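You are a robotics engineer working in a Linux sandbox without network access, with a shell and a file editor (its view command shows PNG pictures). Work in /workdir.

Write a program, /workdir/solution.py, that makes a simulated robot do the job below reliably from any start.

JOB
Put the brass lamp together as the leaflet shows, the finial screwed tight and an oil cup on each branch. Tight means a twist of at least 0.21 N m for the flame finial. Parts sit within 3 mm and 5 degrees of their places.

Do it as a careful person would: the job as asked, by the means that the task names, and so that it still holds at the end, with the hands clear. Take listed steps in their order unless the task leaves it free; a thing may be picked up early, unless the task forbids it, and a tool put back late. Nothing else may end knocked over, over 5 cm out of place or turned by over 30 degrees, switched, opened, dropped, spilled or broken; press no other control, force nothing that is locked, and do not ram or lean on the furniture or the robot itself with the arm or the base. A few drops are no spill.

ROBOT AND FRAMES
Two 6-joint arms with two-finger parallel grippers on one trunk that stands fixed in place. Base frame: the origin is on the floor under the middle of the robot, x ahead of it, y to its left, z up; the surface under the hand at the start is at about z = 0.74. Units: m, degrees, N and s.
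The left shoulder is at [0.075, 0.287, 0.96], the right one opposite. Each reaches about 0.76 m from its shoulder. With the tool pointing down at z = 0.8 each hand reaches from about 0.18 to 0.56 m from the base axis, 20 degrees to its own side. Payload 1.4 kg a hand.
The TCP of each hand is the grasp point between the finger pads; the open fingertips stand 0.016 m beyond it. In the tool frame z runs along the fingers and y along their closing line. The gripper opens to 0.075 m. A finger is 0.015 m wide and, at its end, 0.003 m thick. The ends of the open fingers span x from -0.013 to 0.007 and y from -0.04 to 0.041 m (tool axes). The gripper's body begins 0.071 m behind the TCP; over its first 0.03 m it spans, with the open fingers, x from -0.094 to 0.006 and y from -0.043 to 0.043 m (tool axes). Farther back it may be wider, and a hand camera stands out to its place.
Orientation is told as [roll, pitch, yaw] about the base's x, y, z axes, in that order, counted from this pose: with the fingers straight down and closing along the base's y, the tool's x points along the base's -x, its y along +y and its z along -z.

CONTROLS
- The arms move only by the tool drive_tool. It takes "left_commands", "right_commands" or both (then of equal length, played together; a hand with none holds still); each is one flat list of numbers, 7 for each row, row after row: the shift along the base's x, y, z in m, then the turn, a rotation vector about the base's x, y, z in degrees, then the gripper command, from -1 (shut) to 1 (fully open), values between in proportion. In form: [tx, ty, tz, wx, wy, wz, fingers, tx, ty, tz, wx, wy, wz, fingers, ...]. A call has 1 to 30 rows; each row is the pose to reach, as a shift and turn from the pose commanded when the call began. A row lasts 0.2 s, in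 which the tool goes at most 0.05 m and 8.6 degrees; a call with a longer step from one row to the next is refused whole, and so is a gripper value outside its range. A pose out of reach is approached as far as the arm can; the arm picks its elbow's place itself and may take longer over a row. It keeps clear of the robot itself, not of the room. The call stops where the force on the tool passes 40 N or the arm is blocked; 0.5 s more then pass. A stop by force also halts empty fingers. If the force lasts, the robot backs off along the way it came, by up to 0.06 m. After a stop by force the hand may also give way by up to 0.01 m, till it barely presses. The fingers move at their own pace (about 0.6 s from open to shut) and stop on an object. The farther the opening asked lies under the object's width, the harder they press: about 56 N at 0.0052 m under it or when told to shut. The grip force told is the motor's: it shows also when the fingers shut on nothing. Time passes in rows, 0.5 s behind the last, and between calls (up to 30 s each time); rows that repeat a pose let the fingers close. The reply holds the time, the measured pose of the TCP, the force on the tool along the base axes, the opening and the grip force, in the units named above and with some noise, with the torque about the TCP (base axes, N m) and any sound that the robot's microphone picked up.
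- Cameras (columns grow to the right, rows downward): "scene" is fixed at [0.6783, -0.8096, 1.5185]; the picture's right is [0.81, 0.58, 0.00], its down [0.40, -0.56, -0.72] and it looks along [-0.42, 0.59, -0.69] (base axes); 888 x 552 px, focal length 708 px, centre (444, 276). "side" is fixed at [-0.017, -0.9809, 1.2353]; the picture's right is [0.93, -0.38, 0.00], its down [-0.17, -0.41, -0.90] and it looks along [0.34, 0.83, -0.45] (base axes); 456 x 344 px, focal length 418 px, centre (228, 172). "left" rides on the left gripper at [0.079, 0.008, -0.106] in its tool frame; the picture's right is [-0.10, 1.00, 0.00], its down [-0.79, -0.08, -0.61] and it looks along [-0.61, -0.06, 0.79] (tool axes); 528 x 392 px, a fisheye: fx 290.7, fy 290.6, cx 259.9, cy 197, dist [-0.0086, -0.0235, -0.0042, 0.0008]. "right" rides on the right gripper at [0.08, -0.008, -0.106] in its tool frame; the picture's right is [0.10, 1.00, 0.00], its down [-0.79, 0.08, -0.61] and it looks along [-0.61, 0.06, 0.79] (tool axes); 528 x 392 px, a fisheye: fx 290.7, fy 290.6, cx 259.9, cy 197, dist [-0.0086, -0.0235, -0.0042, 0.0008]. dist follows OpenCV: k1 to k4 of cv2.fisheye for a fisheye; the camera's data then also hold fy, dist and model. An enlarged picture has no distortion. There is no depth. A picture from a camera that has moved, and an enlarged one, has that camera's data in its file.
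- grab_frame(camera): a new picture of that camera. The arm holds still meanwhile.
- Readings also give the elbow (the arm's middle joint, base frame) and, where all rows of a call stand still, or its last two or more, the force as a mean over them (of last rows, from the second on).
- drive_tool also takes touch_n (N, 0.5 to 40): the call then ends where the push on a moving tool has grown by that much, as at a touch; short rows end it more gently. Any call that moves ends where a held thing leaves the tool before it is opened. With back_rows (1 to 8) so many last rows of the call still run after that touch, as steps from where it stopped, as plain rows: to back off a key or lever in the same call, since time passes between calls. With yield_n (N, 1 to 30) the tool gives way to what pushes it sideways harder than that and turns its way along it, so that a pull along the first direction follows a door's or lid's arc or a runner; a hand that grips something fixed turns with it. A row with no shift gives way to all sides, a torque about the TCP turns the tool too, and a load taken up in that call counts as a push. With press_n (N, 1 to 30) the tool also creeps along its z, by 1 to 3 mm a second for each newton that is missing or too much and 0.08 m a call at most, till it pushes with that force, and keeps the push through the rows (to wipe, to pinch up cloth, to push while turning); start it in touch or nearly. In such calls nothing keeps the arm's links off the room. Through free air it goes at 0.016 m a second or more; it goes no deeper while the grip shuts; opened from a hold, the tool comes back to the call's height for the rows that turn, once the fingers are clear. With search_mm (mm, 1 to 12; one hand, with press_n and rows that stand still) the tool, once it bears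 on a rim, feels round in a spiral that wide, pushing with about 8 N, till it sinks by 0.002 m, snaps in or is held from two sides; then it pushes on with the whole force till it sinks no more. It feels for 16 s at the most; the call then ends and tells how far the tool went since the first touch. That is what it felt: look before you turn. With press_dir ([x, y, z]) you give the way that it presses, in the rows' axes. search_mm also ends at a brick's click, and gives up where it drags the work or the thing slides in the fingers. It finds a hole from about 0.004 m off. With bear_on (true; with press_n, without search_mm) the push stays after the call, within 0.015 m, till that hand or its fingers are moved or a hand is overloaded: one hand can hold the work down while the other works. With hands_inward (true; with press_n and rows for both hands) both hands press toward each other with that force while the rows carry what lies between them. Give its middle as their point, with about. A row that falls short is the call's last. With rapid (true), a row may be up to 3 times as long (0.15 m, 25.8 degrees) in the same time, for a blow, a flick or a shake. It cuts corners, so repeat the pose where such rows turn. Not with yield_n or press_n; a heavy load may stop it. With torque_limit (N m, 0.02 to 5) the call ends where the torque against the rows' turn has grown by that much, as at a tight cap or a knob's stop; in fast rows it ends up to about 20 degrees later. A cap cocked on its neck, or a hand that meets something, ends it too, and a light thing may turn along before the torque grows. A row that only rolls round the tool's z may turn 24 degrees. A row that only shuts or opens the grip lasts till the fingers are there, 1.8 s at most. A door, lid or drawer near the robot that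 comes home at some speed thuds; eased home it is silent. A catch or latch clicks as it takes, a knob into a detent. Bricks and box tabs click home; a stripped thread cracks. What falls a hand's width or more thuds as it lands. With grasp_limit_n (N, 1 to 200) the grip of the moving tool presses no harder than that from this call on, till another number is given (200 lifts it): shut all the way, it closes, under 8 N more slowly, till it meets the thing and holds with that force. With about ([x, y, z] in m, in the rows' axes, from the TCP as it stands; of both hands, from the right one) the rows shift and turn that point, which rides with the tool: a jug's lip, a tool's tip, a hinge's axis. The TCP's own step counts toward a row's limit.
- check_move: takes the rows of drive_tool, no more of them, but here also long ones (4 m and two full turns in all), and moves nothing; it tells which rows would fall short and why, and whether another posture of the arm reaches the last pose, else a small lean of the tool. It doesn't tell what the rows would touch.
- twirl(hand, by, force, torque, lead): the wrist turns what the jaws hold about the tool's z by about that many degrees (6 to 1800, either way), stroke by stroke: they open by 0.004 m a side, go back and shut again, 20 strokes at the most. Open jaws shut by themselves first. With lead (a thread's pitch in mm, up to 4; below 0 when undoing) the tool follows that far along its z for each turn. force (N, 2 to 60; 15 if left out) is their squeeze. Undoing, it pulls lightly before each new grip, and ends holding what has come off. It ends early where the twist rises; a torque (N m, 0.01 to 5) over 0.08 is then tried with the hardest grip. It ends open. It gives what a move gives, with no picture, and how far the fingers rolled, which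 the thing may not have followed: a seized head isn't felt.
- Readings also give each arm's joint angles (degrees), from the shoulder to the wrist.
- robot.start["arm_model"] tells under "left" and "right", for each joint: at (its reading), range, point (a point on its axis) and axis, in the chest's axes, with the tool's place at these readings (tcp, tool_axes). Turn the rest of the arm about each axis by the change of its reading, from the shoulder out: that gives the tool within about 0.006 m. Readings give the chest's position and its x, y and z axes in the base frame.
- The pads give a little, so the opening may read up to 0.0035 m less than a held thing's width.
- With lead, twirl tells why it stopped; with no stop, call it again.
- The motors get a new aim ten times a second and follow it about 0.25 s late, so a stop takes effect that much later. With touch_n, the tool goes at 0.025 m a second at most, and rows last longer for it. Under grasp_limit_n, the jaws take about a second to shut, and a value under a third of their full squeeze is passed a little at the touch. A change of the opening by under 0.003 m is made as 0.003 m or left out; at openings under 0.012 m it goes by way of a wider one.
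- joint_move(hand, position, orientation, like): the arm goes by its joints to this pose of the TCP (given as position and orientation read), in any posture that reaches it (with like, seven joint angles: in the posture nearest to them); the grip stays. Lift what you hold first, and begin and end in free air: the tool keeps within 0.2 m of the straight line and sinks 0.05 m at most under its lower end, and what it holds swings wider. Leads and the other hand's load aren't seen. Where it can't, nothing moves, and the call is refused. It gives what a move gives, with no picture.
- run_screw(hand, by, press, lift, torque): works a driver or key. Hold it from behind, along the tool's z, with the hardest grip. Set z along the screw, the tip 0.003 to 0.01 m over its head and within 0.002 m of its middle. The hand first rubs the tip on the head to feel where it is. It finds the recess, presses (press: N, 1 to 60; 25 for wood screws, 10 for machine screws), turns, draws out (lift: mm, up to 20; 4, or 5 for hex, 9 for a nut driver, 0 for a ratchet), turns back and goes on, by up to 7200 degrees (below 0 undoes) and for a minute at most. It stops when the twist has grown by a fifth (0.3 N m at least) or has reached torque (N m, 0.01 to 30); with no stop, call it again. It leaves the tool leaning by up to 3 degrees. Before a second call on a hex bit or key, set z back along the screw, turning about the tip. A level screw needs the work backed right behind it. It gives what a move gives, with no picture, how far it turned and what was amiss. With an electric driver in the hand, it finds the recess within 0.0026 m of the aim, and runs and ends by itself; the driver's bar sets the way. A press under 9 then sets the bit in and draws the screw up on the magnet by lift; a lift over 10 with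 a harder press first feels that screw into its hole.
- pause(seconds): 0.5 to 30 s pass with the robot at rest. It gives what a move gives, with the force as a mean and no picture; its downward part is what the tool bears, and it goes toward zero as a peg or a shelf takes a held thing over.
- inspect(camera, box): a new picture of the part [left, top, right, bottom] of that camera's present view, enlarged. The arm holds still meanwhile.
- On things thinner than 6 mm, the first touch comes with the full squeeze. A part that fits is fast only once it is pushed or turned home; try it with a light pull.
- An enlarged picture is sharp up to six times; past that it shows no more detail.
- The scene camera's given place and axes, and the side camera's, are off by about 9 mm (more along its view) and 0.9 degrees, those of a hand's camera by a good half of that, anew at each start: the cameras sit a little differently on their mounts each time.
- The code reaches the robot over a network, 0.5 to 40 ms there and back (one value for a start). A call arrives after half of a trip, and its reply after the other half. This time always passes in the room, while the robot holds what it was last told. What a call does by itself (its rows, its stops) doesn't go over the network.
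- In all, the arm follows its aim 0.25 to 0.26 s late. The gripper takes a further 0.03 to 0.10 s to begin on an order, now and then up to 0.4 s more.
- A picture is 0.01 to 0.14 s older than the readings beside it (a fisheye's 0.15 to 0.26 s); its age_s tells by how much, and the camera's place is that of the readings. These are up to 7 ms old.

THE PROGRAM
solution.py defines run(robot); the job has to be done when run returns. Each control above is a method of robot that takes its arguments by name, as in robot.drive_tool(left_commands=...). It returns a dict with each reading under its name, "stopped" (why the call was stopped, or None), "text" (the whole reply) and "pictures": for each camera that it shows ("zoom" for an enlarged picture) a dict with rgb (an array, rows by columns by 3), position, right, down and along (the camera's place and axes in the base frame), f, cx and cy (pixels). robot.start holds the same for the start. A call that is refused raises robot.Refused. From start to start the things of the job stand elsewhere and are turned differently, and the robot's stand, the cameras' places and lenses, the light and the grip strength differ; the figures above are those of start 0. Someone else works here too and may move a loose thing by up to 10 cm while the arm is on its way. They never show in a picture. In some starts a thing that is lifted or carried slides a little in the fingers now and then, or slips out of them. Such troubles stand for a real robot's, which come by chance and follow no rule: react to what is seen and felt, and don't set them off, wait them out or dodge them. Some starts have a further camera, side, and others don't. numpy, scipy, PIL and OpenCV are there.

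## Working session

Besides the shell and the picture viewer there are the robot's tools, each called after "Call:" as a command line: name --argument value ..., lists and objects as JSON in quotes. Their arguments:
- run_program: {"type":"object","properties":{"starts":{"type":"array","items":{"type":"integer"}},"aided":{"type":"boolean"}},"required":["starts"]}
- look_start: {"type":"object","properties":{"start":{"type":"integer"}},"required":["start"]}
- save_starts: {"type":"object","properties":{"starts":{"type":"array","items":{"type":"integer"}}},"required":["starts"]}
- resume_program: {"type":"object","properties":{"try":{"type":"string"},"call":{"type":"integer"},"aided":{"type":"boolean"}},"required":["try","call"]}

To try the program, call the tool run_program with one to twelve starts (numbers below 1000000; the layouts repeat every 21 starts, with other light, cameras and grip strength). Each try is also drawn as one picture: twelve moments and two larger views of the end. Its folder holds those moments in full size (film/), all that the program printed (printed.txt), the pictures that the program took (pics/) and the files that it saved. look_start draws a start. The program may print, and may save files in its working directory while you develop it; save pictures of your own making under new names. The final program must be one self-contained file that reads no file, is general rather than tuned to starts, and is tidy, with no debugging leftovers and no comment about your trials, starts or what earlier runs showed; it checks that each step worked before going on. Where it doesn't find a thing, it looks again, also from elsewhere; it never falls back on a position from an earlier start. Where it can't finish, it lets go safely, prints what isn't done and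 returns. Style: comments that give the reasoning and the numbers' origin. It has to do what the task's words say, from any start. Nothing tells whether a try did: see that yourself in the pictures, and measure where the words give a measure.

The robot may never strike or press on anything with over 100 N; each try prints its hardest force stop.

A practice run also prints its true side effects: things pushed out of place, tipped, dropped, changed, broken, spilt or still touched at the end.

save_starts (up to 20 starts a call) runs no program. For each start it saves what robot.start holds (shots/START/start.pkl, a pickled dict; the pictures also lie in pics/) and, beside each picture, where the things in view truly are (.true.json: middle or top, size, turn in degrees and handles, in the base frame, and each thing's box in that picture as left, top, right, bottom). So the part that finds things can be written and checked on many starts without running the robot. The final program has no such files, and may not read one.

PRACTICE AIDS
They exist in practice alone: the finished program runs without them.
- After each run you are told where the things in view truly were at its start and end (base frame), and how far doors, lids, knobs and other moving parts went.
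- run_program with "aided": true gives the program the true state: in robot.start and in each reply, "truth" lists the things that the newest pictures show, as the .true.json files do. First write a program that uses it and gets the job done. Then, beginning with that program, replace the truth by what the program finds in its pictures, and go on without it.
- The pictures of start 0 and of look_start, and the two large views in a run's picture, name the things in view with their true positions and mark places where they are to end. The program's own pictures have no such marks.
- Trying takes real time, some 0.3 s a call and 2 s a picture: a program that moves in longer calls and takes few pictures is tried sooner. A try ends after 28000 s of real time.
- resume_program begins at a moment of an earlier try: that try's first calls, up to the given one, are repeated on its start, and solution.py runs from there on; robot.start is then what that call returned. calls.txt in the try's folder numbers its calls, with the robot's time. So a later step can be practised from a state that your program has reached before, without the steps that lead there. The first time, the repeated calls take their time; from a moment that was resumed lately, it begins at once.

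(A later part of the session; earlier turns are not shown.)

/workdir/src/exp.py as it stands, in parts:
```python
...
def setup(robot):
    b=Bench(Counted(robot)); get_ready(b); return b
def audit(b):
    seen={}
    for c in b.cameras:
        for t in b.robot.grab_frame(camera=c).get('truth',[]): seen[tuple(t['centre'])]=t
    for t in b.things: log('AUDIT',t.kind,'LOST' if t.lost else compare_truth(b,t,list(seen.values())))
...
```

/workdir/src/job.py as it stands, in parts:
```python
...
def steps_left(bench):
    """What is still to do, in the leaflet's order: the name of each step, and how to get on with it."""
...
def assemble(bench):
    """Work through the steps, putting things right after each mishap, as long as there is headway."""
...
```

```bash
cd /workdir/src; cat finding.py exp.py
```

```text
from moves import *


# --- Finding things ------------------------------------------------------------------------------------------

AREA = np.array([[0.15, -0.85], [0.9, 0.85]])       # the part of the table that is searched
LANDMARKS = ('foot', 'dish', 'bowl')
BAND = 0.004        # m: the strip round an outline that tells what a thing stands against


def on_level(view, px, height=0.0):
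    """Where the rays of the pixels come down to that height over the table."""
    C = view.camera.T
    d = view.rays(px) @ C[:3, :3].T
    return C[:3, 3] + d * ((TABLE + height - C[2, 3]) / np.minimum(d[..., 2], -0.05))[..., None]


def pixels(view, points):
    return view.project(apply(inv(view.camera.T), points))


def sample(image, px):
    """The image's values at the pixels; outside it, zero."""
    x, y = np.moveaxis(np.rint(px).astype(int), -1, 0)
    h, w = image.shape
    return image[np.clip(y, 0, h - 1), np.clip(x, 0, w - 1)] * ((x >= 0) & (x < w) & (y >= 0) & (y < h))


def tints(rgb):
    """How brassy, how red and how light a colour is, as logarithms, so that light and cast only shift them."""
    return np.stack([brassiness(rgb), np.log((rgb[..., 0] + 5) / (rgb[..., 1] + 5)), np.log(rgb[..., 1] + 5)])


class Chart:
    """What a picture shows where, going by its colours against those of the table."""

    def __init__(self, bench, view, table=None):
        self.bench, self.view, self.back = bench, view, inv(view.camera.T)
        colours = tints(view.level(0))
        if table is None:
            X = np.array([(x, y, TABLE) for x in np.arange(0.33, 0.65, 0.01) for y in np.arange(-0.6, 0.6, 0.01)])
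            found = np.array([self.at(c, X[~bench.screen(view.camera)(view.camera.T[:3, 3], X)]) for c in colours])
            table = np.median(np.c_[found[:, found[2] > 3], [0.08, 0.3, 4]], axis=1)
        self.table = table
        yellow, red, light = colours - table[:, None, None]
        # Measured against the table: brass is 0.6 yellower, the block 0.15 yellower and as much less red.
        self.brass, self.white, self.dark = yellow > 0.3, (light > 0.55) & (yellow < 0.2), np.clip(-light - 0.3, 0, 1)
        self.wood = np.clip(np.minimum(2 * yellow, yellow - red), -0.1, 0.3) * ~self.brass * ~self.white
        self.paper = None

    def at(self, image, points):
        return sample(image, self.view.project(apply(self.back, points)))

    def open(self, step, margin=0.0025):
        """The pixels whose rays reach the table clear of the arms and of all things found, tried at every step-th."""
        view = self.view
        X = on_level(view, np.stack(np.meshgrid(np.arange(0, view.w, step), np.arange(0, view.h, step)), -1) + step // 2)
        free = ((X[..., :2] > AREA[0]) & (X[..., :2] < AREA[1])).all(-1)
        hidden = self.bench.screen(view.camera, self.bench.loose('block')[0], margin=margin)
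        free[free] = np.concatenate([~hidden(view.camera.T[:3, 3], part) for part in np.array_split(X[free], 16)])
        return np.repeat(np.repeat(free, step, 0), step, 1)[:view.h, :view.w]

    def remainder(self):
        """Blank out all that is accounted for. Unlike the floor, the leaflet is white with brass printed on it."""
        free, self.back = self.open(4, 0.003), inv(self.view.camera.T)
        self.white, self.wood, self.dark = self.white * free, self.wood * free, self.dark * free
        ink = self.brass & free & (cv2.blur(self.white.astype(np.float32), (15, 15)) > 0.4)
        self.paper = self.white * np.minimum(cv2.blur(ink.astype(np.float32), (71, 71)) / 0.02, 1)
        self.paper -= 0.7 * (free & ~self.white & ~self.brass)
        return self


def stencils(kind):
    """Groups of points on and round the block or the leaflet, each with the colour it should or should not have."""
    def patch(xs, ys, z):
        return np.array([(x, y, z) for x in xs for y in ys]) / 1000

    if kind == 'block':     # its four holes stand in a row, 45 mm apart
        across, along, holes = np.linspace(-36, 36, 4), np.linspace(-84, 84, 7), np.linspace(-67.5, 67.5, 4)
        rim = [patch(*side, 9) for s in (1, -1) for side in (([64 * s], along), (across, [110 * s]))]
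        return [(patch(across, along, 18), 'wood', 4), (np.vstack(rim), 'wood', -3),
                (patch([-30, -25], np.r_[holes - 2, holes + 2], 18), 'dark', 1), (patch([-27], [-45, 0, 45], 18), 'dark', -1)]
    lean, along, up = turn([0, 1, 0], 30), np.linspace(-200, 200, 11), (20, 45, 70)
    return [(np.vstack([patch([0], along, z) for z in (12, 70, 140)]) @ lean.T, 'paper', 2),
            (patch([0], along, 10) @ lean.T, 'paper', 0.7), (patch([-6, -16], along, 0), 'white', -0.7),
            *((np.vstack([patch([0], [204 * s], z) for z in up]) @ lean.T, 'paper', 0.25) for s in (1, -1)),
            *((np.vstack([patch([0], [218 * s], z) for z in up]) @ lean.T, 'white', -0.15) for s in (1, -1))]


def find_fixture(thing, charts, nearest):
    """Try the block or the leaflet at all places beyond an x and at all turns, then ever more finely."""
    places = np.array([(x, y, TABLE) for x in np.arange(nearest, 0.9, 0.02) for y in np.arange(-0.6, 0.6, 0.02)])
    poses = pose(turn(UP, np.arange(-180, 180, 15.0) / (1 if thing.kind == 'block' else 6))[:, None], places).reshape(-1, 4, 4)
    draw = np.random.default_rng(0)
    for scatter in (0.01, 0.007, 0.004, 0.002, 0.001, 0):
        score = sum(weight * np.concatenate([chart.at(getattr(chart, colour), apply(part, points)).mean(1)
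                                             for part in np.array_split(poses, 10)])
                    for chart in charts for points, colour, weight in stencils(thing.kind))
        poses = np.repeat(poses[np.argsort(-score)[:250]], 30, 0)
        poses = poses @ pose(turn(UP, draw.normal(0, 400 * scatter, len(poses))), draw.normal(0, scatter, (len(poses), 3)) * [1, 1, 0])
    log('fixture', thing.kind, score.max(), poses[0][:3, 3] * 100, heading(poses[0][:3, 0]))  # DEV
    if score.max() > 1:     # about what one clear view gives
        thing.frame.put(poses[0], resting(0.005, 2))
        thing.lost = False


def settle_on(bench, view, guesses, need):
    """Fit each guess (thing, pose, doubt, bonus) and keep the best, if it is good enough."""
    best, before = (need, None), [(thing, thing.T) for thing, *_ in guesses]
    for thing, T, cov, bonus in guesses:
        thing.frame.put(T, cov)
        # The guess is made from this very picture, so the camera's own doubt matters only for the table's place.
        table = bench.belief.spread(thing.frame, view.camera, T[:3, 3])
        trace = Trace(view, view.camera.T, thing.shape, T, table, bench.screen(view.camera, thing))
        if trace.refine((0.005, 0.003)) > need - 0.25:
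            trace.refine((0.002, 0.001))
        if trace.share > 0.45 and trace.worth + bonus > best[0]:
            best = trace.worth + bonus, thing, trace, cov
        log('      guess', thing.kind, T[2, :3], heading(T[:3, 0]), bonus, trace.worth, trace.share)  # DEV
    for thing, T in before:
        thing.frame.put(T, resting(0.01, 10))
    if best[1]:
        _, thing, trace, cov = best
        show(trace, thing.kind + '!', 0)  # DEV
        thing.frame.put(trace.guess, cov + resting(0.1, 0))
        bench.accept(trace, thing.frame)
        thing.lost = False
        DEV.found(bench, thing, view)  # DEV
    return bool(best[1])


def identify(bench, chart, at):
    """Tell which lost part makes the brass round a point of an enlarged picture, by its outline, and place it."""
    view, found = chart.view, []
    scale = norm(at - view.camera.T[:3, 3]) / view.f / 0.0012        # shrunk to 1.2 mm a pixel
    image = cv2.resize((2 * chart.brass - 1).astype(np.float32) * chart.open(6), None, fx=scale, fy=scale, interpolation=cv2.INTER_AREA)
    pad, middle = 70, pixels(view, at)
    image, band = np.pad(image, pad), np.ones((2 * int(BAND / 0.0012) + 1,) * 2, np.uint8)
    for kind in {thing.kind for thing in bench.lost()}:
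        thing = min((t for t in bench.lost() if t.kind == kind), key=lambda t: norm(t.centre - at))
        shape, mine = thing.shape, []
        for rest in RESTS[kind] + FALLEN.get(kind, []) * thing.seen:
            period = 360 if abs(rest[0][2]) < 1 or kind in LYING else SYMMETRY.get(kind, 1)
            for R in turn(UP, np.arange(0, period, 12.0)):
                height = apply(laid(kind, rest, R, at), shape.centre)[2] - TABLE
                px = pixels(view, apply(laid(kind, rest, R, on_level(view, middle, height)), shape.pts)) * scale
                corner = px.min(0) - len(band)
                px = ((px - corner) * 16).astype(np.int32)
                inside = np.zeros(px.max(0)[::-1] // 16 + len(band), np.uint8)
                for hull in shape.hulls:
                    cv2.fillConvexPoly(inside, cv2.convexHull(px[hull]), 1, cv2.LINE_8, 4)
                around = cv2.dilate(inside, band) - inside
                if all(np.less(inside.shape, image.shape)):
                    kernel = (inside / inside.sum() - 0.6 * around / around.sum()).astype(np.float32)
                    _, score, _, place = cv2.minMaxLoc(cv2.matchTemplate(image, kernel, cv2.TM_CCORR))
                    place = on_level(view, middle + (np.array(place) - pad - corner) / scale, height)
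                    loose = rest != UPRIGHT
                    cov = resting(0.003, 6 * (period > 1)) + doubt(0.0015, 5) * loose
                    mine.append((thing, laid(kind, rest, R, place), cov, 0.3 * (score - 1.5)))
        found += sorted(mine, key=lambda guess: -guess[3])[:8]
    found = sorted(found, key=lambda guess: -guess[3])[:16]
    return settle_on(bench, view, [guess for guess in found if guess[3] > max(found[0][3] - 0.1, -0.22)], 0.62)


def review(bench, chart):
    """Give up as lost any loose part that should show in the picture and does not."""
    view = chart.view
    for thing in bench.things:
        if not (thing.lost or thing.fitted or thing.kind in FIXTURES or thing.frame.parent):
            X = thing.skin()[::10]
            X = X[chart.at(view.rgb.max(2), X) > 0]
            X = X[~bench.screen(view.camera, thing, margin=0.004)(view.camera.T[:3, 3], X)]
            thing.lost = len(X) > 0.06 * len(thing.skin()) and chart.at(chart.brass, X).mean() < 0.3
            if thing.lost: log('MISSING', thing.kind, view.name, thing.centre * 100)  # DEV


def anchor(bench, camera):
    """Correct a camera's pose by a few things that are known; false if it stays too unsure to go by.

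    While it is unsure, only things that are too large to be mistaken will do."""
    def sure(thing):
        return np.trace(bench.belief.spread(thing.frame, bench.cameras[camera], thing.centre)[:3, :3]) < 0.012 ** 2

    known = sorted((t for t in bench.things if not t.lost and t.kind not in FIXTURES), key=lambda t: -t.shape.radius)
    if not any(thing.kind in LANDMARKS for thing in known):
        for thing in known:
            thing.lost = True
        return True
    marks = 0
    for thing in known:
        if marks < 4 and (thing.kind in LANDMARKS or sure(thing)):
            marks += bool(glance(bench, camera, thing, 0.7))
    log('SURVEY', camera, marks)  # DEV
    return marks > 0 or sure(known[0])


def survey(bench, camera):
    """Look for all lost parts in one camera's view. Gives its chart in a list, if it could be used."""
    if not anchor(bench, camera):
        return []
    view = bench.snap(camera)
    chart = Chart(bench, view)
    review(bench, chart)
    left = chart.brass & chart.open(3)
    for _ in range(30):
        count, labels, stats, middles = cv2.connectedComponentsWithStats(left.astype(np.uint8))
        at = on_level(view, middles, 0.012)
        size = norm(at - view.camera.T[:3, 3]) / view.f
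        area = stats[:, 4] * size ** 2 * (np.arange(count) > 0)
        k = area.argmax()
        if area[k] < 0.00015 or not bench.lost():
            break
        blob = labels == k
        around = (cv2.dilate(blob.astype(np.uint8), np.ones((9, 9))) > 0) & ~blob
        # Brass with white all round it is printed on the leaflet, or lies beyond the table.
        zoom = chart.white[around].mean() < 0.5 and bench.snap(camera, at[k], norm(stats[k, 2:4]) * size[k] / 2 + 0.012)
        log('   blob', at[k] * 100, area[k] * 1e6, bool(zoom))  # DEV
        if zoom and DEV.dump: DEV.keep(bench, zoom, chart.table, at[k])  # DEV
        if zoom and identify(bench, Chart(bench, zoom, chart.table), at[k]):
            x, y = np.nonzero(left.T)
            left[y, x] = ~bench.screen(view.camera, bench.loose('block')[0], margin=0.0025)(
                view.camera.T[:3, 3], on_level(view, np.column_stack([x, y])))
        else:
            left &= ~blob
    DEV.keep(bench, view)  # DEV
    return [chart]


# Poses of the left hand from which its camera overlooks the table: x, y, azimuth and tilt. They are
# 0.28 m over the table, so 0.06 m over the rod, and at the right they are mirrored.
LOOKOUTS = [(0.32, 0.13, -20, 15), (0.31, 0.45, 30, 12), (0.46, 0.2, 0, 22), (0.45, 0.47, 15, 20), (0.24, 0.25, -50, 12)]


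def look_from(bench, arm, x, y, azimuth, tilt):
    s = -MIRROR[arm.side]
    try:
        park(bench, bench.other(arm))
        arm.grip(0.075)
        travel(bench, arm, pose(tilted(azimuth * s, tilt), [x, y * s, 1.02]))
    except Trouble:     # wherever the hand has got to, it sees something
        arm.relax()
    return survey(bench, arm.side)


def find_all(bench):
    """Find whatever part is lost: in the scene camera's view, then from ever more places with the hands'."""
    if bench.lost():
        for arm in bench.arms:
            park(bench, arm)
        survey(bench, 'scene')
    arms = sorted(bench.arms, key=lambda arm: sum(norm(SHOULDER[arm.side] - thing.centre) for thing in bench.lost()))
    for place in LOOKOUTS:
        for arm in arms:
            if bench.lost():
                look_from(bench, arm, *place)
            if bench.lost():
                survey(bench, 'scene')
    if bench.lost():
        raise Trouble('not found: ' + ', '.join(thing.kind for thing in bench.lost()))


def get_ready(bench):
    """Raise the hands, calibrate their cameras, and find all things. Till then the hands keep above the rod."""
    kinds = ['foot', *ORDER, *FIXTURES]
    bench.things = [Thing(bench, kind, pose(p=[0.45, 0, 0]), resting(0.1, 0)) for kind in kinds]
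    for arm in bench.arms:
        lean = turn(np.cross(arm.T[:3, 3] - SHOULDER[arm.side], UP), 15)
        arm.follow([pose(lean @ arm.T[:3, :3], [*arm.T[:2, 3], 1.02])])
    bench.clutter = np.array([(x, y, TABLE + ROD) for x in np.arange(0.2, 0.8, 0.02) for y in np.arange(-0.7, 0.7, 0.02)])
    for arm in bench.arms:
        park(bench, arm)
    for arm in bench.arms:
        bench.calibrate(arm)
    survey(bench, 'scene')
    charts = [chart.remainder() for arm in bench.arms for chart in look_from(bench, arm, *LOOKOUTS[0])]
    park(bench, bench.arms[1])
    charts += [chart.remainder() for chart in survey(bench, 'scene')]
    find_all(bench)
    foot, = bench.loose('foot')
    find_fixture(bench.loose('block')[0], charts, 0.25)
    find_fixture(bench.loose('leaflet')[0], charts, foot.T[0, 3] + 0.08)     # it stands behind the work
    foot.fitted, bench.clutter = True, np.zeros((0, 3))
    for thing in bench.things:
        thing.seen = True
    bench.ground = ConvexHull([thing.centre[:2] for thing in bench.things if thing.kind not in FIXTURES]).equations
from job import *
import sys,os,pickle; sys.path.insert(0,'/workdir/tools')
from sim0 import true_pose, KEY
DEV.on=True
def alltruth(robot):
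    seen={}; pics={}
    for c in ('scene','side','left','right'):
        try: r=robot.grab_frame(camera=c)
        except robot.Refused: continue
        pics.update(r['pictures'])
        for t in r.get('truth',[]): seen[tuple(t['centre'])]=t
    return list(seen.values()),dict(robot.start,pictures=pics)
def compare_truth(b,thing,truth):
    L=[true_pose(t) for t in truth]
    if not L or thing.kind in FIXTURES: return 'at %s %.0f'%(thing.T[:3,3]*100,heading(thing.T[:3,0]))
    k,T=min(L,key=lambda x:norm(apply(x[1],SHAPE[x[0]].centre)-thing.centre))
    per=1 if k in ROUND else SYMMETRY.get(k,360)
    d=(thing.centre-apply(T,SHAPE[k].centre))*1000; yaw=wrapped(heading(thing.T[:3,0])-heading(T[:3,0]),per)
    return '%s d %s yaw %.0f up %s true %s'%('ok' if k==thing.kind and norm(d)<30 else 'WRONG '+k,d,yaw,thing.T[2,:3],T[2,:3])
def found(b,thing,view): log('FOUND',thing.kind,view.name,compare_truth(b,thing,b.robot.last.get('truth',[])))
DEV.found=found
def keep(b,view,*more):
    if not DEV.dump: return
    import gzip
    r=b.robot; b.robot=None; L=b.lenses; b.lenses=None; lens=[a.lens for a in b.arms]; lv=view.levels; view.levels=[]; rgb=view.rgb; view.rgb=cv2.imencode('.png',rgb)[1]
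    for a in b.arms: a.lens=None
    for t in b.things: t.shape=t.shapes=None
    os.makedirs('keep',exist_ok=True); pickle.dump((b,view,r.last.get('truth',[]))+more,open('keep/%s%04d.pkl'%('z' if more else 'o',DEV.calls),'wb'))
    b.robot=r; b.lenses=L; view.levels=lv; view.rgb=rgb; reshape(b)
    for a,l in zip(b.arms,lens): a.lens=l
def reshape(b):
    for t in b.things: t.shape=SHAPE[t.kind]; t.shapes=[t.shape,SHAPE['rod']] if t.kind=='foot' else [t.shape]
def unkeep(f):
    out=pickle.load(open(f,'rb')); reshape(out[0]); out[1].rgb=cv2.imdecode(out[1].rgb,1); return out
DEV.keep=keep
def setup(robot):
    b=Bench(Counted(robot)); get_ready(b); return b
def audit(b):
    seen={}
    for c in b.cameras:
        for t in b.robot.grab_frame(camera=c).get('truth',[]): seen[tuple(t['centre'])]=t
    for t in b.things: log('AUDIT',t.kind,'LOST' if t.lost else compare_truth(b,t,list(seen.values())))
def save(b,*more):
    r=b.robot; b.robot=None
    pickle.dump((b,)+more,open('ckpt_%d.pkl'%DEV.calls,'wb')); b.robot=r; log('CKPT')
def load(robot,run,call):
    import glob
    out=pickle.load(open(glob.glob('/workdir/runs/%s*/ckpt_%d.pkl'%(run,call))[0],'rb')); b=out[0]
    b.robot=Counted(robot); DEV.calls=call
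    reshape(b)
    return out if len(out)>1 else b
def tell(b,*names):
    r=b.robot.grab_frame(camera='scene')
    for t in r.get('truth',[]):
        if KEY[t['name']] in names: log('TRUE',{k:v for k,v in t.items() if k not in('size','box','handles')})
DEV.save=save
def guarded(f):
    def run(robot):
        import traceback
        try: f(robot)
        except Exception: log('CRASH',traceback.format_exc()[-900:]); print('crash')
        import resource; log('END',time.process_time(),time.time()-DEV.t0,resource.getrusage(0).ru_maxrss>>10)
    return run
```

```bash
cd /workdir; df -h . | tail -1; free -m | head -2; cat tools/dryall.sh tools/g.sh; cat tools/dry.py | head -120; cat tools/t9.py; ls runs | tr '\n' ' '
```

```text
/dev/vda        252G  2.3G   79G   3% /
               total        used        free      shared  buff/cache   available
Mem:            3984         340        3277          13         589        3643
#!/bin/bash
cd /workdir/tools; export OMP_NUM_THREADS=1 OPENBLAS_NUM_THREADS=1
echo ${@:-$(seq 0 20)} | xargs -n1 -P2 python3 dry.py > ../v/dall.txt 2>&1; sort -n ../v/dall.txt
#!/bin/bash
# g.sh RUN pattern
grep -v "settle\|^ *File\|^ *[~^]*$" /workdir/runs/$1*/log.txt | grep -E "$2" | cut -c1-${3:-140}
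"""Kinematic dry run: perfect arms, no pictures."""
from sim0 import *
import warnings; warnings.simplefilter("ignore")
import job, exp, dev, moves, turns
from job import *
class Dry:
    Refused=RuntimeError
    def __init__(self,s):
        self.start=pickle.load(open(f'/workdir/shots/{s}/start.pkl','rb')); self.T={a:read_pose(self.start,a) for a in SIDES}; self.w={a:.075 for a in SIDES}; self.n=0
    def check_move(self,**kw): return {}
    def drive_tool(self,**kw):
        self.n+=1; DEV.calls+=1
        for a in SIDES:
            if a+'_commands' in kw:
                r=np.reshape(kw[a+'_commands'],(-1,7))[-1]; self.T[a]=nudged(self.T[a],np.r_[r[:3],np.radians(r[3:6])])
                self.w[a]=(r[6]+1)*.0375 if r[6]>-1 else DEV.width if 'grasp_limit_n' in kw else self.w[a]*(r[6]>-1 or DEV.b.arms[a=='right'].held is not None)
        out={'stopped':None,'text':''}
        for a in SIDES:
            out.update({a+'_position':self.T[a][:3,3],a+'_orientation':Rotation.from_matrix(self.T[a][:3,:3]@DOWN).as_euler('xyz',degrees=True),a+'_grip_width':self.w[a],a+'_contact_force':[0,0,0],a+'_ft_torque':[0,0,0]})
        return out
Arm.FRICTION=np.zeros(6); Arm.BACKLASH=0
Bench.snap=lambda *a,**k:None
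Bench.measure=lambda *a,**k:True
Spanner.run=lambda s:(s.rehearse(),withdraw(s.bench,s.arm),setattr(s.bench,'tight',True),s.finial.frame.put(s.foot.T@s.finial.place,doubt(.001,1),s.foot.frame))
DEV.save=lambda b:None
def found(b):
    for t in b.lost(): t.lost=False
job.find_all=found; job.review=lambda *a:None; job.Chart=lambda *a:None
def fixtures(s):
    f='/workdir/v/fix%d.pkl'%(s%21)
    return pickle.load(open(f,'rb'))
def dry(s):
    b=DEV.b=Bench(Dry(s))
    for t in truth(s):
        k,T=true_pose(t); b.things.append(Thing(b,k,T,doubt(.001,1))); b.things[-1].fitted=k=='foot'; b.things[-1].lost=False
    b.ground=ConvexHull([t.centre[:2] for t in b.things]).equations
    for k,T in fixtures(s).items(): b.things.append(Thing(b,k,T,doubt(.001,1))); b.things[-1].lost=False
    for a in b.arms: park(b,a)
    return b
def cheat(b,thing):
    s=seats_for(b,thing.kind); thing.frame.put(s.poses[0],doubt(.001,1),s.holders[0].frame); thing.fitted=True
    for a in b.arms: a.held=None
if __name__=='__main__':
    for s in map(int,sys.argv[1:]) if sys.argv[1:] else range(21):
        DEV.on=True; DEV.f=open('/workdir/v/dry%d.txt'%s,'w'); DEV.calls=0
        b=dry(s); t0=time.time(); end='ok'
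        try: assemble(b); end='ok' if not steps_left(b) else 'LEFT '+steps_left(b)[0][0]
        except Trouble as e: end='FAILED %s'%e
        out=[]
        for l in open('/workdir/v/dry%d.txt'%s):
            w=l.split()[1:]
            if w[0]=='PLAN': out.append(w[1][:2]+w[2][:3]+('@'+w[-1] if w[-1]!='0' else ''))
            elif w[0]=='RELAY': out.append('R(%s %s)'%(w[1][:2],w[3][:3]))
            elif w[0] in('RAKE','FORK'): out.append(w[0].lower())
            elif w[0]=='TROUBLE': out.append('['+' '.join(w[1:6])+']')
        print(s,'%ds'%(time.time()-t0),b.robot.n,end,' '.join(out)[:420],flush=True)
from dry import *
for s in map(int,sys.argv[1:]):
    DEV.on=True; DEV.f=open('/workdir/v/dry%d.txt'%s,'w'); b=dry(s); t0=time.time()
    for t in b.things:
        if t.kind in ORDER: fetch(b,t)
    out=[]
    for l in open('/workdir/v/dry%d.txt'%s):
        w=l.split()[1:]
        if w[0]=='fetch' and float(w[2])>2.5: out.append(w[1][:2]+w[2])
        elif w[0]=='put': out.append('put')
        elif w[0]=='RAKE': out.append('rake(%s %s %s)'%(w[2],w[3],l[l.rindex('['):].strip()))
        elif w[0]=='TROUBLE': out.append('['+' '.join(w[1:7])+']')
    print(s,'%ds'%(time.time()-t0),' '.join(out)[:400],flush=True)
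003_start15 004_start0 004_start15 004_start4 004_start7 005_start4 005_start7 006_start16 006_start3 006_start7 007_start3 008_start3 008_start9 009_start5 010_start5 011_start5 012_start5 013_start0 013_start5 014_start0 014_start30 014_start5 015_start5 016_start0 016_start5 017_start0 017_start5 018_start0 019_start0 020_start0 021_start0 022_start0 023_start0 024_start1 024_start2 024_start4 025_start21 025_start23 025_start26 025_start28 026_start28 026_start42 026_start43 026_start44 026_start45 026_start46 026_start47 026_start48 026_start50 026_start51 
```

```bash
cd /workdir; cat > solution.py <<'E'
import os; os.environ['OMP_NUM_THREADS']=os.environ['OPENBLAS_NUM_THREADS']='1'
import sys; sys.path.insert(0,'/workdir/src')
from exp import *
cv2.setNumThreads(1)
@guarded
def run(robot):
    b=setup(robot)
    try: assemble(b)
    finally: log('LEFT',[s[0] for s in steps_left(b)]); audit(b)
    print([s[0] for s in steps_left(b)][:1])
E
cp solution.py tools/sol_full.py
```

```text
(no output)
```

Call:
run_program --starts '[63,64,65,66,67,68,69,70,71,72]' --aided true

```text
start 63: the program ran to its end; ended at 127 s after 234 calls; force stops 0; side effects: none; picture: runs/027_start63/film.png
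truly, at the start (base frame, m): lamp foot middle [0.293, -0.113, 0.849], turned 173.0 degrees; drip dish middle [0.48, 0.073, 0.75], turned -162.0 degrees; stout lamp stem middle [0.252, 0.227, 0.76], turned -108.0 degrees; branch ring middle [0.364, 0.075, 0.749], turned 166.0 degrees; slim lamp stem middle [0.486, -0.074, 0.765], turned 49.0 degrees; star oil bowl middle [0.413, 0.248, 0.753], turned -13.0 degrees; lamp bead middle [0.301, 0.322, 0.747], turned 110.0 degrees; lamp branch middle [0.587, -0.21, 0.748], turned -106.0 degrees; small oil cup middle [0.49, -0.145, 0.754], turned -30.0 degrees; lamp branch middle [0.486, -0.243, 0.748], turned -54.0 degrees; small oil cup middle [0.239, -0.256, 0.754], turned 56.0 degrees; lamp branch middle [0.335, -0.224, 0.753], turned 179.0 degrees; small oil cup middle [0.29, -0.555, 0.754], turned 54.0 degrees; lamp branch middle [0.547, -0.363, 0.748], turned -45.0 degrees; small oil cup middle [0.239, -0.427, 0.754], turned -44.0 degrees; flame finial middle [0.514, 0.255, 0.749], turned 170.0 degrees
truly, at the end (base frame, m): lamp foot middle [0.293, -0.113, 0.849], turned 173.0 degrees; drip dish middle [0.48, 0.073, 0.75], turned -162.0 degrees; stout lamp stem middle [0.252, 0.227, 0.76], turned -108.0 degrees; branch ring middle [0.364, 0.075, 0.749], turned 166.0 degrees; slim lamp stem middle [0.486, -0.074, 0.765], turned 49.0 degrees; star oil bowl middle [0.413, 0.248, 0.753], turned -13.0 degrees; lamp bead middle [0.301, 0.322, 0.747], turned 110.0 degrees; lamp branch middle [0.587, -0.21, 0.748], turned -106.0 degrees; small oil cup middle [0.49, -0.145, 0.754], turned -30.0 degrees; lamp branch middle [0.486, -0.243, 0.748], turned -54.0 degrees; small oil cup middle [0.239, -0.256, 0.754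], turned 56.0 degrees; lamp branch middle [0.335, -0.224, 0.753], turned 179.0 degrees; small oil cup middle [0.29, -0.555, 0.754], turned 54.0 degrees; lamp branch middle [0.547, -0.363, 0.748], turned -45.0 degrees; small oil cup middle [0.239, -0.427, 0.754], turned -44.0 degrees; flame finial middle [0.514, 0.255, 0.749], turned 170.0 degrees
crash

start 64: the program ran to its end; ended at 336 s after 412 calls; force stops 0; side effects: none; picture: runs/027_start64/film.png
truly, at the start (base frame, m): lamp foot middle [0.501, 0.038, 0.849], turned 75.0 degrees; drip dish middle [0.513, 0.278, 0.75], turned -7.0 degrees; stout lamp stem middle [0.365, 0.032, 0.76], turned 136.0 degrees; branch ring middle [0.361, 0.117, 0.749], turned 176.0 degrees; slim lamp stem middle [0.383, 0.296, 0.765], turned 48.0 degrees; star oil bowl middle [0.59, 0.423, 0.753], turned 38.0 degrees; lamp bead middle [0.444, 0.377, 0.747], turned -165.0 degrees; lamp branch middle [0.393, 0.206, 0.748], turned -4.0 degrees; small oil cup middle [0.708, 0.046, 0.754], turned 167.0 degrees; lamp branch middle [0.419, -0.264, 0.748], turned -1.0 degrees; small oil cup middle [0.648, -0.328, 0.754], turned -159.0 degrees; lamp branch middle [0.513, -0.171, 0.767], turned 10.0 degrees; small oil cup middle [0.382, -0.393, 0.754], turned 1.0 degrees; lamp branch middle [0.432, -0.183, 0.748], turned -159.0 degrees; small oil cup middle [0.376, -0.113, 0.754], turned -179.0 degrees; flame finial middle [0.7, -0.185, 0.749], turned -1.0 degrees
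truly, at the end (base frame, m): lamp foot middle [0.501, 0.038, 0.849], turned 75.0 degrees; drip dish middle [0.47, -0.117, 0.754], turned -10.0 degrees; stout lamp stem middle [0.365, 0.032, 0.76], turned 136.0 degrees; branch ring middle [0.361, 0.117, 0.749], turned 176.0 degrees; slim lamp stem middle [0.383, 0.296, 0.765], turned 48.0 degrees; star oil bowl middle [0.59, 0.423, 0.753], turned 38.0 degrees; lamp bead middle [0.444, 0.377, 0.747], turned -165.0 degrees; lamp branch middle [0.393, 0.206, 0.748], turned -4.0 degrees; small oil cup middle [0.405, -0.054, 0.754], turned -147.0 degrees; lamp branch middle [0.419, -0.264, 0.748], turned -1.0 degrees; small oil cup middle [0.648, -0.328, 0.754], turned -159.0 degrees; lamp branch middle [0.518, -0.173, 0.767], turned 8.0 degrees; small oil cup middle [0.382, -0.393, 0.754], turned 1.0 degrees; lamp branch middle [0.432, -0.183, 0.748], turned -159.0 degrees; small oil cup middle [0.376, -0.113, 0.754], turned -179.0 degrees; flame finial middle [0.659, -0.211, 0.749], turned -1.0 degrees
['fitting a dish']

start 65: the program ran to its end; ended at 1011 s after 1881 calls; force stops 0; side effects: lp dish on the floor; picture: runs/027_start65/film.png
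truly, at the start (base frame, m): lamp foot middle [0.45, 0.09, 0.849], turned -90.0 degrees; drip dish middle [0.529, 0.25, 0.75], turned 16.0 degrees; stout lamp stem middle [0.422, 0.359, 0.76], turned -62.0 degrees; branch ring middle [0.405, 0.276, 0.749], turned -38.0 degrees; slim lamp stem middle [0.325, 0.237, 0.765], turned -41.0 degrees; star oil bowl middle [0.548, 0.407, 0.753], turned -98.0 degrees; lamp bead middle [0.332, 0.382, 0.747], turned -39.0 degrees; lamp branch middle [0.337, -0.277, 0.748], turned 28.0 degrees; small oil cup middle [0.62, -0.257, 0.754], turned 172.0 degrees; lamp branch middle [0.439, -0.253, 0.748], turned -2.0 degrees; small oil cup middle [0.583, 0.056, 0.754], turned -63.0 degrees; lamp branch middle [0.343, 0.073, 0.748], turned -93.0 degrees; small oil cup middle [0.336, -0.183, 0.754], turned -86.0 degrees; lamp branch middle [0.389, -0.095, 0.748], turned 131.0 degrees; small oil cup middle [0.727, -0.041, 0.754], turned -44.0 degrees; flame finial middle [0.64, 0.14, 0.749], turned 178.0 degrees
truly, at the end (base frame, m): lamp foot middle [0.45, 0.091, 0.849], turned -90.0 degrees; drip dish middle [0.339, 0.536, 0.01], turned 103.0 degrees; stout lamp stem middle [0.422, 0.359, 0.76], turned -62.0 degrees; branch ring middle [0.405, 0.276, 0.749], turned -38.0 degrees; slim lamp stem middle [0.325, 0.237, 0.765], turned -41.0 degrees; star oil bowl middle [0.548, 0.407, 0.753], turned -98.0 degrees; lamp bead middle [0.332, 0.382, 0.747], turned -39.0 degrees; lamp branch middle [0.337, -0.277, 0.748], turned 28.0 degrees; small oil cup middle [0.62, -0.257, 0.754], turned 172.0 degrees; lamp branch middle [0.439, -0.253, 0.748], turned -2.0 degrees; small oil cup middle [0.342, -0.02, 0.754], turned -84.0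 degrees; lamp branch middle [0.343, 0.073, 0.748], turned -93.0 degrees; small oil cup middle [0.336, -0.183, 0.754], turned -86.0 degrees; lamp branch middle [0.389, -0.095, 0.748], turned 131.0 degrees; small oil cup middle [0.727, -0.041, 0.754], turned -44.0 degrees; flame finial middle [0.64, 0.14, 0.749], turned 178.0 degrees
['fitting a dish']

start 66: the program ran to its end; ended at 1395 s after 2365 calls; force stops 0; side effects: lp hub on the floor; picture: runs/027_start66/film.png
truly, at the start (base frame, m): lamp foot middle [0.388, -0.106, 0.849], turned -93.0 degrees; drip dish middle [0.544, 0.038, 0.75], turned 101.0 degrees; stout lamp stem middle [0.269, 0.068, 0.76], turned -4.0 degrees; branch ring middle [0.423, 0.243, 0.749], turned -14.0 degrees; slim lamp stem middle [0.562, 0.239, 0.765], turned -179.0 degrees; star oil bowl middle [0.378, 0.083, 0.753], turned 62.0 degrees; lamp bead middle [0.337, 0.239, 0.747], turned 76.0 degrees; lamp branch middle [0.537, -0.107, 0.748], turned 19.0 degrees; small oil cup middle [0.255, -0.103, 0.754], turned -10.0 degrees; lamp branch middle [0.425, -0.348, 0.767], turned 39.0 degrees; small oil cup middle [0.287, -0.303, 0.754], turned -62.0 degrees; lamp branch middle [0.515, -0.454, 0.748], turned 174.0 degrees; small oil cup middle [0.359, -0.522, 0.754], turned 75.0 degrees; lamp branch middle [0.299, -0.413, 0.748], turned -30.0 degrees; small oil cup middle [0.571, -0.264, 0.754], turned 66.0 degrees; flame finial middle [0.311, -0.229, 0.749], turned -97.0 degrees
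truly, at the end (base frame, m): lamp foot middle [0.388, -0.106, 0.849], turned -93.0 degrees; drip dish middle [0.388, -0.107, 0.79], turned -8.0 degrees; stout lamp stem middle [0.387, -0.106, 0.82], turned 137.0 degrees; branch ring middle [-0.222, 0.458, 0.009], turned 113.0 degrees; slim lamp stem middle [0.562, 0.239, 0.765], turned -179.0 degrees; star oil bowl middle [0.378, 0.083, 0.753], turned 62.0 degrees; lamp bead middle [0.337, 0.239, 0.747], turned 76.0 degrees; lamp branch middle [0.537, -0.107, 0.748], turned 19.0 degrees; small oil cup middle [0.255, -0.103, 0.754], turned -10.0 degrees; lamp branch middle [0.425, -0.348, 0.767], turned 39.0 degrees; small oil cup middle [0.287, -0.303, 0.754], turned -62.0 degrees; lamp branch middle [0.515, -0.454, 0.748], turned 174.0 degrees; small oil cup middle [0.359, -0.522, 0.754], turned 75.0 degrees; lamp branch middle [0.299, -0.413, 0.748], turned -30.0 degrees; small oil cup middle [0.571, -0.264, 0.754], turned 66.0 degrees; flame finial middle [0.311, -0.229, 0.749], turned -97.0 degrees
['fitting a ring']

start 67: the program ran to its end; ended at 743 s after 737 calls; force stops 0; side effects: none; picture: runs/027_start67/film.png
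truly, at the start (base frame, m): lamp foot middle [0.485, 0.042, 0.849], turned -89.0 degrees; drip dish middle [0.575, 0.21, 0.75], turned -90.0 degrees; stout lamp stem middle [0.47, 0.204, 0.76], turned -175.0 degrees; branch ring middle [0.66, 0.374, 0.749], turned 115.0 degrees; slim lamp stem middle [0.411, 0.316, 0.765], turned -130.0 degrees; star oil bowl middle [0.492, 0.448, 0.753], turned 81.0 degrees; lamp bead middle [0.414, 0.267, 0.747], turned 5.0 degrees; lamp branch middle [0.417, -0.278, 0.748], turned 111.0 degrees; small oil cup middle [0.404, 0.164, 0.754], turned 85.0 degrees; lamp branch middle [0.63, -0.128, 0.767], turned -126.0 degrees; small oil cup middle [0.45, -0.137, 0.754], turned -101.0 degrees; lamp branch middle [0.39, -0.108, 0.748], turned -125.0 degrees; small oil cup middle [0.542, -0.36, 0.754], turned 14.0 degrees; lamp branch middle [0.724, -0.007, 0.748], turned -59.0 degrees; small oil cup middle [0.455, -0.425, 0.754], turned -8.0 degrees; flame finial middle [0.692, 0.201, 0.749], turned 95.0 degrees
truly, at the end (base frame, m): lamp foot middle [0.485, 0.042, 0.849], turned -89.0 degrees; drip dish middle [0.485, 0.042, 0.79], turned -45.0 degrees; stout lamp stem middle [0.485, 0.042, 0.82], turned 136.0 degrees; branch ring middle [0.389, 0.001, 0.749], turned 155.0 degrees; slim lamp stem middle [0.411, 0.316, 0.765], turned -130.0 degrees; star oil bowl middle [0.492, 0.448, 0.753], turned 81.0 degrees; lamp bead middle [0.414, 0.267, 0.747], turned 5.0 degrees; lamp branch middle [0.417, -0.278, 0.748], turned 111.0 degrees; small oil cup middle [0.404, 0.164, 0.754], turned 85.0 degrees; lamp branch middle [0.63, -0.128, 0.767], turned -126.0 degrees; small oil cup middle [0.45, -0.144, 0.756], turned -100.0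 degrees; lamp branch middle [0.388, -0.1, 0.748], turned -138.0 degrees; small oil cup middle [0.542, -0.36, 0.754], turned 14.0 degrees; lamp branch middle [0.485, -0.215, 0.748], turned -64.0 degrees; small oil cup middle [0.455, -0.425, 0.754], turned -8.0 degrees; flame finial middle [0.692, 0.201, 0.749], turned 95.0 degrees
['fitting a ring']

start 68: the program ran to its end; ended at 979 s after 1959 calls; force stops 1, the hardest at 40 N; side effects: lp hub on the floor; picture: runs/027_start68/film.png
truly, at the start (base frame, m): lamp foot middle [0.528, 0.065, 0.849], turned -97.0 degrees; drip dish middle [0.485, 0.224, 0.75], turned -100.0 degrees; stout lamp stem middle [0.345, 0.487, 0.76], turned 14.0 degrees; branch ring middle [0.317, 0.06, 0.749], turned -8.0 degrees; slim lamp stem middle [0.341, 0.228, 0.765], turned -113.0 degrees; star oil bowl middle [0.437, 0.486, 0.753], turned -176.0 degrees; lamp bead middle [0.624, 0.316, 0.747], turned -127.0 degrees; lamp branch middle [0.588, -0.31, 0.748], turned 19.0 degrees; small oil cup middle [0.463, -0.362, 0.754], turned -148.0 degrees; lamp branch middle [0.47, -0.176, 0.767], turned -10.0 degrees; small oil cup middle [0.399, 0.091, 0.754], turned 98.0 degrees; lamp branch middle [0.635, -0.07, 0.753], turned 11.0 degrees; small oil cup middle [0.348, -0.201, 0.754], turned -109.0 degrees; lamp branch middle [0.345, -0.056, 0.748], turned 129.0 degrees; small oil cup middle [0.41, -0.084, 0.754], turned 33.0 degrees; flame finial middle [0.615, 0.206, 0.749], turned -76.0 degrees
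truly, at the end (base frame, m): lamp foot middle [0.528, 0.065, 0.849], turned -97.0 degrees; drip dish middle [0.528, 0.064, 0.79], turned 177.0 degrees; stout lamp stem middle [0.528, 0.064, 0.82], turned 14.0 degrees; branch ring middle [-0.387, 0.559, 0.029], turned -18.0 degrees; slim lamp stem middle [0.341, 0.228, 0.765], turned -113.0 degrees; star oil bowl middle [0.437, 0.486, 0.753], turned -176.0 degrees; lamp bead middle [0.624, 0.316, 0.747], turned -127.0 degrees; lamp branch middle [0.588, -0.31, 0.748], turned 19.0 degrees; small oil cup middle [0.463, -0.362, 0.754], turned -148.0 degrees; lamp branch middle [0.47, -0.176, 0.767], turned -10.0 degrees; small oil cup middle [0.399, 0.091, 0.754], turned 98.0 degrees; lamp branch middle [0.635, -0.07, 0.753], turned 11.0 degrees; small oil cup middle [0.348, -0.201, 0.754], turned -109.0 degrees; lamp branch middle [0.345, -0.056, 0.748], turned 129.0 degrees; small oil cup middle [0.41, -0.084, 0.754], turned 33.0 degrees; flame finial middle [0.615, 0.206, 0.749], turned -76.0 degrees
['fitting a ring']

start 69: the program ran to its end; ended at 1042 s after 1582 calls; force stops 0; side effects: lp hub on the floor; picture: runs/027_start69/film.png
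truly, at the start (base frame, m): lamp foot middle [0.45, -0.11, 0.849], turned -90.0 degrees; drip dish middle [0.611, 0.067, 0.75], turned -108.0 degrees; stout lamp stem middle [0.459, 0.131, 0.76], turned 8.0 degrees; branch ring middle [0.434, 0.024, 0.749], turned 163.0 degrees; slim lamp stem middle [0.32, -0.113, 0.765], turned 141.0 degrees; star oil bowl middle [0.612, 0.201, 0.753], turned 96.0 degrees; lamp bead middle [0.383, 0.299, 0.747], turned -9.0 degrees; lamp branch middle [0.415, -0.444, 0.753], turned -96.0 degrees; small oil cup middle [0.324, -0.256, 0.754], turned -5.0 degrees; lamp branch middle [0.631, -0.234, 0.748], turned -163.0 degrees; small oil cup middle [0.354, -0.333, 0.754], turned 67.0 degrees; lamp branch middle [0.335, -0.48, 0.748], turned 72.0 degrees; small oil cup middle [0.4, -0.254, 0.754], turned -13.0 degrees; lamp branch middle [0.668, -0.344, 0.748], turned 91.0 degrees; small oil cup middle [0.592, -0.168, 0.754], turned 173.0 degrees; flame finial middle [0.598, -0.049, 0.749], turned -118.0 degrees
truly, at the end (base frame, m): lamp foot middle [0.45, -0.11, 0.849], turned -90.0 degrees; drip dish middle [0.45, -0.11, 0.79], turned -126.0 degrees; stout lamp stem middle [0.45, -0.11, 0.82], turned 0.0 degrees; branch ring middle [-2.391, -8.035, 0.029], turned -103.0 degrees; slim lamp stem middle [0.32, -0.113, 0.765], turned 141.0 degrees; star oil bowl middle [0.612, 0.201, 0.753], turned 96.0 degrees; lamp bead middle [0.383, 0.299, 0.747], turned -9.0 degrees; lamp branch middle [0.415, -0.444, 0.753], turned -96.0 degrees; small oil cup middle [0.324, -0.256, 0.754], turned -5.0 degrees; lamp branch middle [0.631, -0.234, 0.748], turned -163.0 degrees; small oil cup middle [0.354, -0.333, 0.754], turned 67.0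 degrees; lamp branch middle [0.335, -0.48, 0.748], turned 72.0 degrees; small oil cup middle [0.4, -0.254, 0.754], turned -13.0 degrees; lamp branch middle [0.379, 0.099, 0.748], turned 109.0 degrees; small oil cup middle [0.592, -0.168, 0.754], turned 173.0 degrees; flame finial middle [0.598, -0.049, 0.749], turned -118.0 degrees
['fitting a ring']

start 70: the program ran to its end; ended at 808 s after 844 calls; force stops 0; side effects: lp hub is still touched; picture: runs/027_start70/film.png
truly, at the start (base frame, m): lamp foot middle [0.451, 0.046, 0.849], turned -90.0 degrees; drip dish middle [0.547, 0.211, 0.75], turned 8.0 degrees; stout lamp stem middle [0.428, 0.201, 0.76], turned -97.0 degrees; branch ring middle [0.357, 0.25, 0.749], turned -97.0 degrees; slim lamp stem middle [0.375, 0.427, 0.765], turned 56.0 degrees; star oil bowl middle [0.513, 0.491, 0.753], turned 155.0 degrees; lamp bead middle [0.429, 0.378, 0.747], turned -85.0 degrees; lamp branch middle [0.348, 0.174, 0.748], turned -3.0 degrees; small oil cup middle [0.582, 0.074, 0.754], turned 126.0 degrees; lamp branch middle [0.317, -0.197, 0.748], turned -96.0 degrees; small oil cup middle [0.403, -0.185, 0.754], turned -36.0 degrees; lamp branch middle [0.725, -0.071, 0.748], turned -168.0 degrees; small oil cup middle [0.322, -0.015, 0.754], turned 161.0 degrees; lamp branch middle [0.407, -0.289, 0.748], turned 101.0 degrees; small oil cup middle [0.681, -0.191, 0.754], turned 90.0 degrees; flame finial middle [0.531, 0.363, 0.749], turned 166.0 degrees
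truly, at the end (base frame, m): lamp foot middle [0.451, 0.046, 0.849], turned -90.0 degrees; drip dish middle [0.452, 0.046, 0.79], turned 22.0 degrees; stout lamp stem middle [0.452, 0.046, 0.82], turned -121.0 degrees; branch ring middle [0.363, -0.134, 0.777], turned 121.0 degrees; slim lamp stem middle [0.375, 0.427, 0.765], turned 56.0 degrees; star oil bowl middle [0.513, 0.491, 0.753], turned 155.0 degrees; lamp bead middle [0.429, 0.378, 0.747], turned -85.0 degrees; lamp branch middle [0.348, 0.149, 0.748], turned 8.0 degrees; small oil cup middle [0.582, 0.074, 0.754], turned 126.0 degrees; lamp branch middle [0.317, -0.197, 0.748], turned -96.0 degrees; small oil cup middle [0.403, -0.185, 0.754], turned -36.0 degrees; lamp branch middle [0.642, -0.103, 0.748], turned -169.0 degrees; small oil cup middle [0.282, 0.042, 0.756], turned 161.0 degrees; lamp branch middle [0.407, -0.289, 0.748], turned 101.0 degrees; small oil cup middle [0.681, -0.191, 0.754], turned 90.0 degrees; flame finial middle [0.531, 0.363, 0.749], turned 166.0 degrees
['fitting a ring']

start 71: the program ran to its end; ended at 852 s after 1036 calls; force stops 0; side effects: lp hub on the floor; picture: runs/027_start71/film.png
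truly, at the start (base frame, m): lamp foot middle [0.486, -0.028, 0.849], turned -88.0 degrees; drip dish middle [0.49, 0.217, 0.75], turned -116.0 degrees; stout lamp stem middle [0.468, 0.325, 0.76], turned -76.0 degrees; branch ring middle [0.367, 0.143, 0.749], turned -175.0 degrees; slim lamp stem middle [0.414, 0.349, 0.765], turned -171.0 degrees; star oil bowl middle [0.574, 0.367, 0.753], turned 142.0 degrees; lamp bead middle [0.377, 0.271, 0.747], turned -69.0 degrees; lamp branch middle [0.648, 0.11, 0.748], turned 118.0 degrees; small oil cup middle [0.353, -0.177, 0.754], turned 64.0 degrees; lamp branch middle [0.65, -0.259, 0.748], turned 57.0 degrees; small oil cup middle [0.347, -0.428, 0.754], turned 114.0 degrees; lamp branch middle [0.495, -0.264, 0.768], turned 1.0 degrees; small oil cup middle [0.376, -0.303, 0.754], turned -77.0 degrees; lamp branch middle [0.528, -0.335, 0.767], turned 32.0 degrees; small oil cup middle [0.519, -0.418, 0.754], turned 86.0 degrees; flame finial middle [0.632, -0.096, 0.749], turned -28.0 degrees
truly, at the end (base frame, m): lamp foot middle [0.486, -0.028, 0.849], turned -88.0 degrees; drip dish middle [0.487, -0.028, 0.79], turned -127.0 degrees; stout lamp stem middle [0.487, -0.028, 0.82], turned -165.0 degrees; branch ring middle [-0.535, -0.234, 0.009], turned -8.0 degrees; slim lamp stem middle [0.414, 0.349, 0.765], turned -171.0 degrees; star oil bowl middle [0.574, 0.367, 0.753], turned 142.0 degrees; lamp bead middle [0.377, 0.271, 0.747], turned -69.0 degrees; lamp branch middle [0.613, 0.116, 0.748], turned 119.0 degrees; small oil cup middle [0.353, -0.177, 0.754], turned 64.0 degrees; lamp branch middle [0.65, -0.259, 0.748], turned 57.0 degrees; small oil cup middle [0.347, -0.428, 0.754],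 turned 114.0 degrees; lamp branch middle [0.495, -0.264, 0.768], turned 1.0 degrees; small oil cup middle [0.376, -0.303, 0.754], turned -77.0 degrees; lamp branch middle [0.528, -0.335, 0.767], turned 32.0 degrees; small oil cup middle [0.519, -0.418, 0.754], turned 86.0 degrees; flame finial middle [0.376, 0.058, 0.749], turned -49.0 degrees
['fitting a ring']

start 72: the program ran to its end; ended at 1810 s after 2389 calls; force stops 1, the hardest at 41 N; side effects: none; picture: runs/027_start72/film.png
truly, at the start (base frame, m): lamp foot middle [0.35, -0.11, 0.849], turned -90.0 degrees; drip dish middle [0.384, 0.051, 0.75], turned -87.0 degrees; stout lamp stem middle [0.523, 0.017, 0.76], turned -88.0 degrees; branch ring middle [0.347, 0.328, 0.749], turned 170.0 degrees; slim lamp stem middle [0.218, 0.209, 0.765], turned 93.0 degrees; star oil bowl middle [0.418, 0.193, 0.753], turned -173.0 degrees; lamp bead middle [0.275, 0.128, 0.747], turned 129.0 degrees; lamp branch middle [0.267, 0.033, 0.748], turned -80.0 degrees; small oil cup middle [0.481, -0.054, 0.754], turned -64.0 degrees; lamp branch middle [0.444, -0.384, 0.767], turned -130.0 degrees; small oil cup middle [0.512, -0.492, 0.754], turned -101.0 degrees; lamp branch middle [0.235, -0.113, 0.748], turned -109.0 degrees; small oil cup middle [0.527, -0.145, 0.754], turned 5.0 degrees; lamp branch middle [0.388, -0.576, 0.748], turned 7.0 degrees; small oil cup middle [0.263, -0.374, 0.754], turned 129.0 degrees; flame finial middle [0.53, -0.308, 0.749], turned -111.0 degrees
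truly, at the end (base frame, m): lamp foot middle [0.35, -0.11, 0.849], turned -90.0 degrees; drip dish middle [0.35, -0.11, 0.79], turned 149.0 degrees; stout lamp stem middle [0.35, -0.11, 0.82], turned -151.0 degrees; branch ring middle [0.214, -0.089, 0.055], turned -31.0 degrees; slim lamp stem middle [0.218, 0.209, 0.765], turned 93.0 degrees; star oil bowl middle [0.473, 0.17, 0.753], turned -173.0 degrees; lamp bead middle [0.275, 0.128, 0.747], turned 129.0 degrees; lamp branch middle [0.266, 0.035, 0.748], turned -80.0 degrees; small oil cup middle [0.481, -0.054, 0.754], turned -64.0 degrees; lamp branch middle [0.444, -0.384, 0.767], turned -130.0 degrees; small oil cup middle [0.512, -0.492, 0.754], turned -101.0 degrees; lamp branch middle [0.278, -0.014, 0.748], turned -158.0 degrees; small oil cup middle [0.527, -0.145, 0.754], turned 5.0 degrees; lamp branch middle [0.388, -0.576, 0.748], turned 7.0 degrees; small oil cup middle [0.263, -0.374, 0.754], turned 129.0 degrees; flame finial middle [0.53, -0.308, 0.749], turned -111.0 degrees
['fitting a ring']
```

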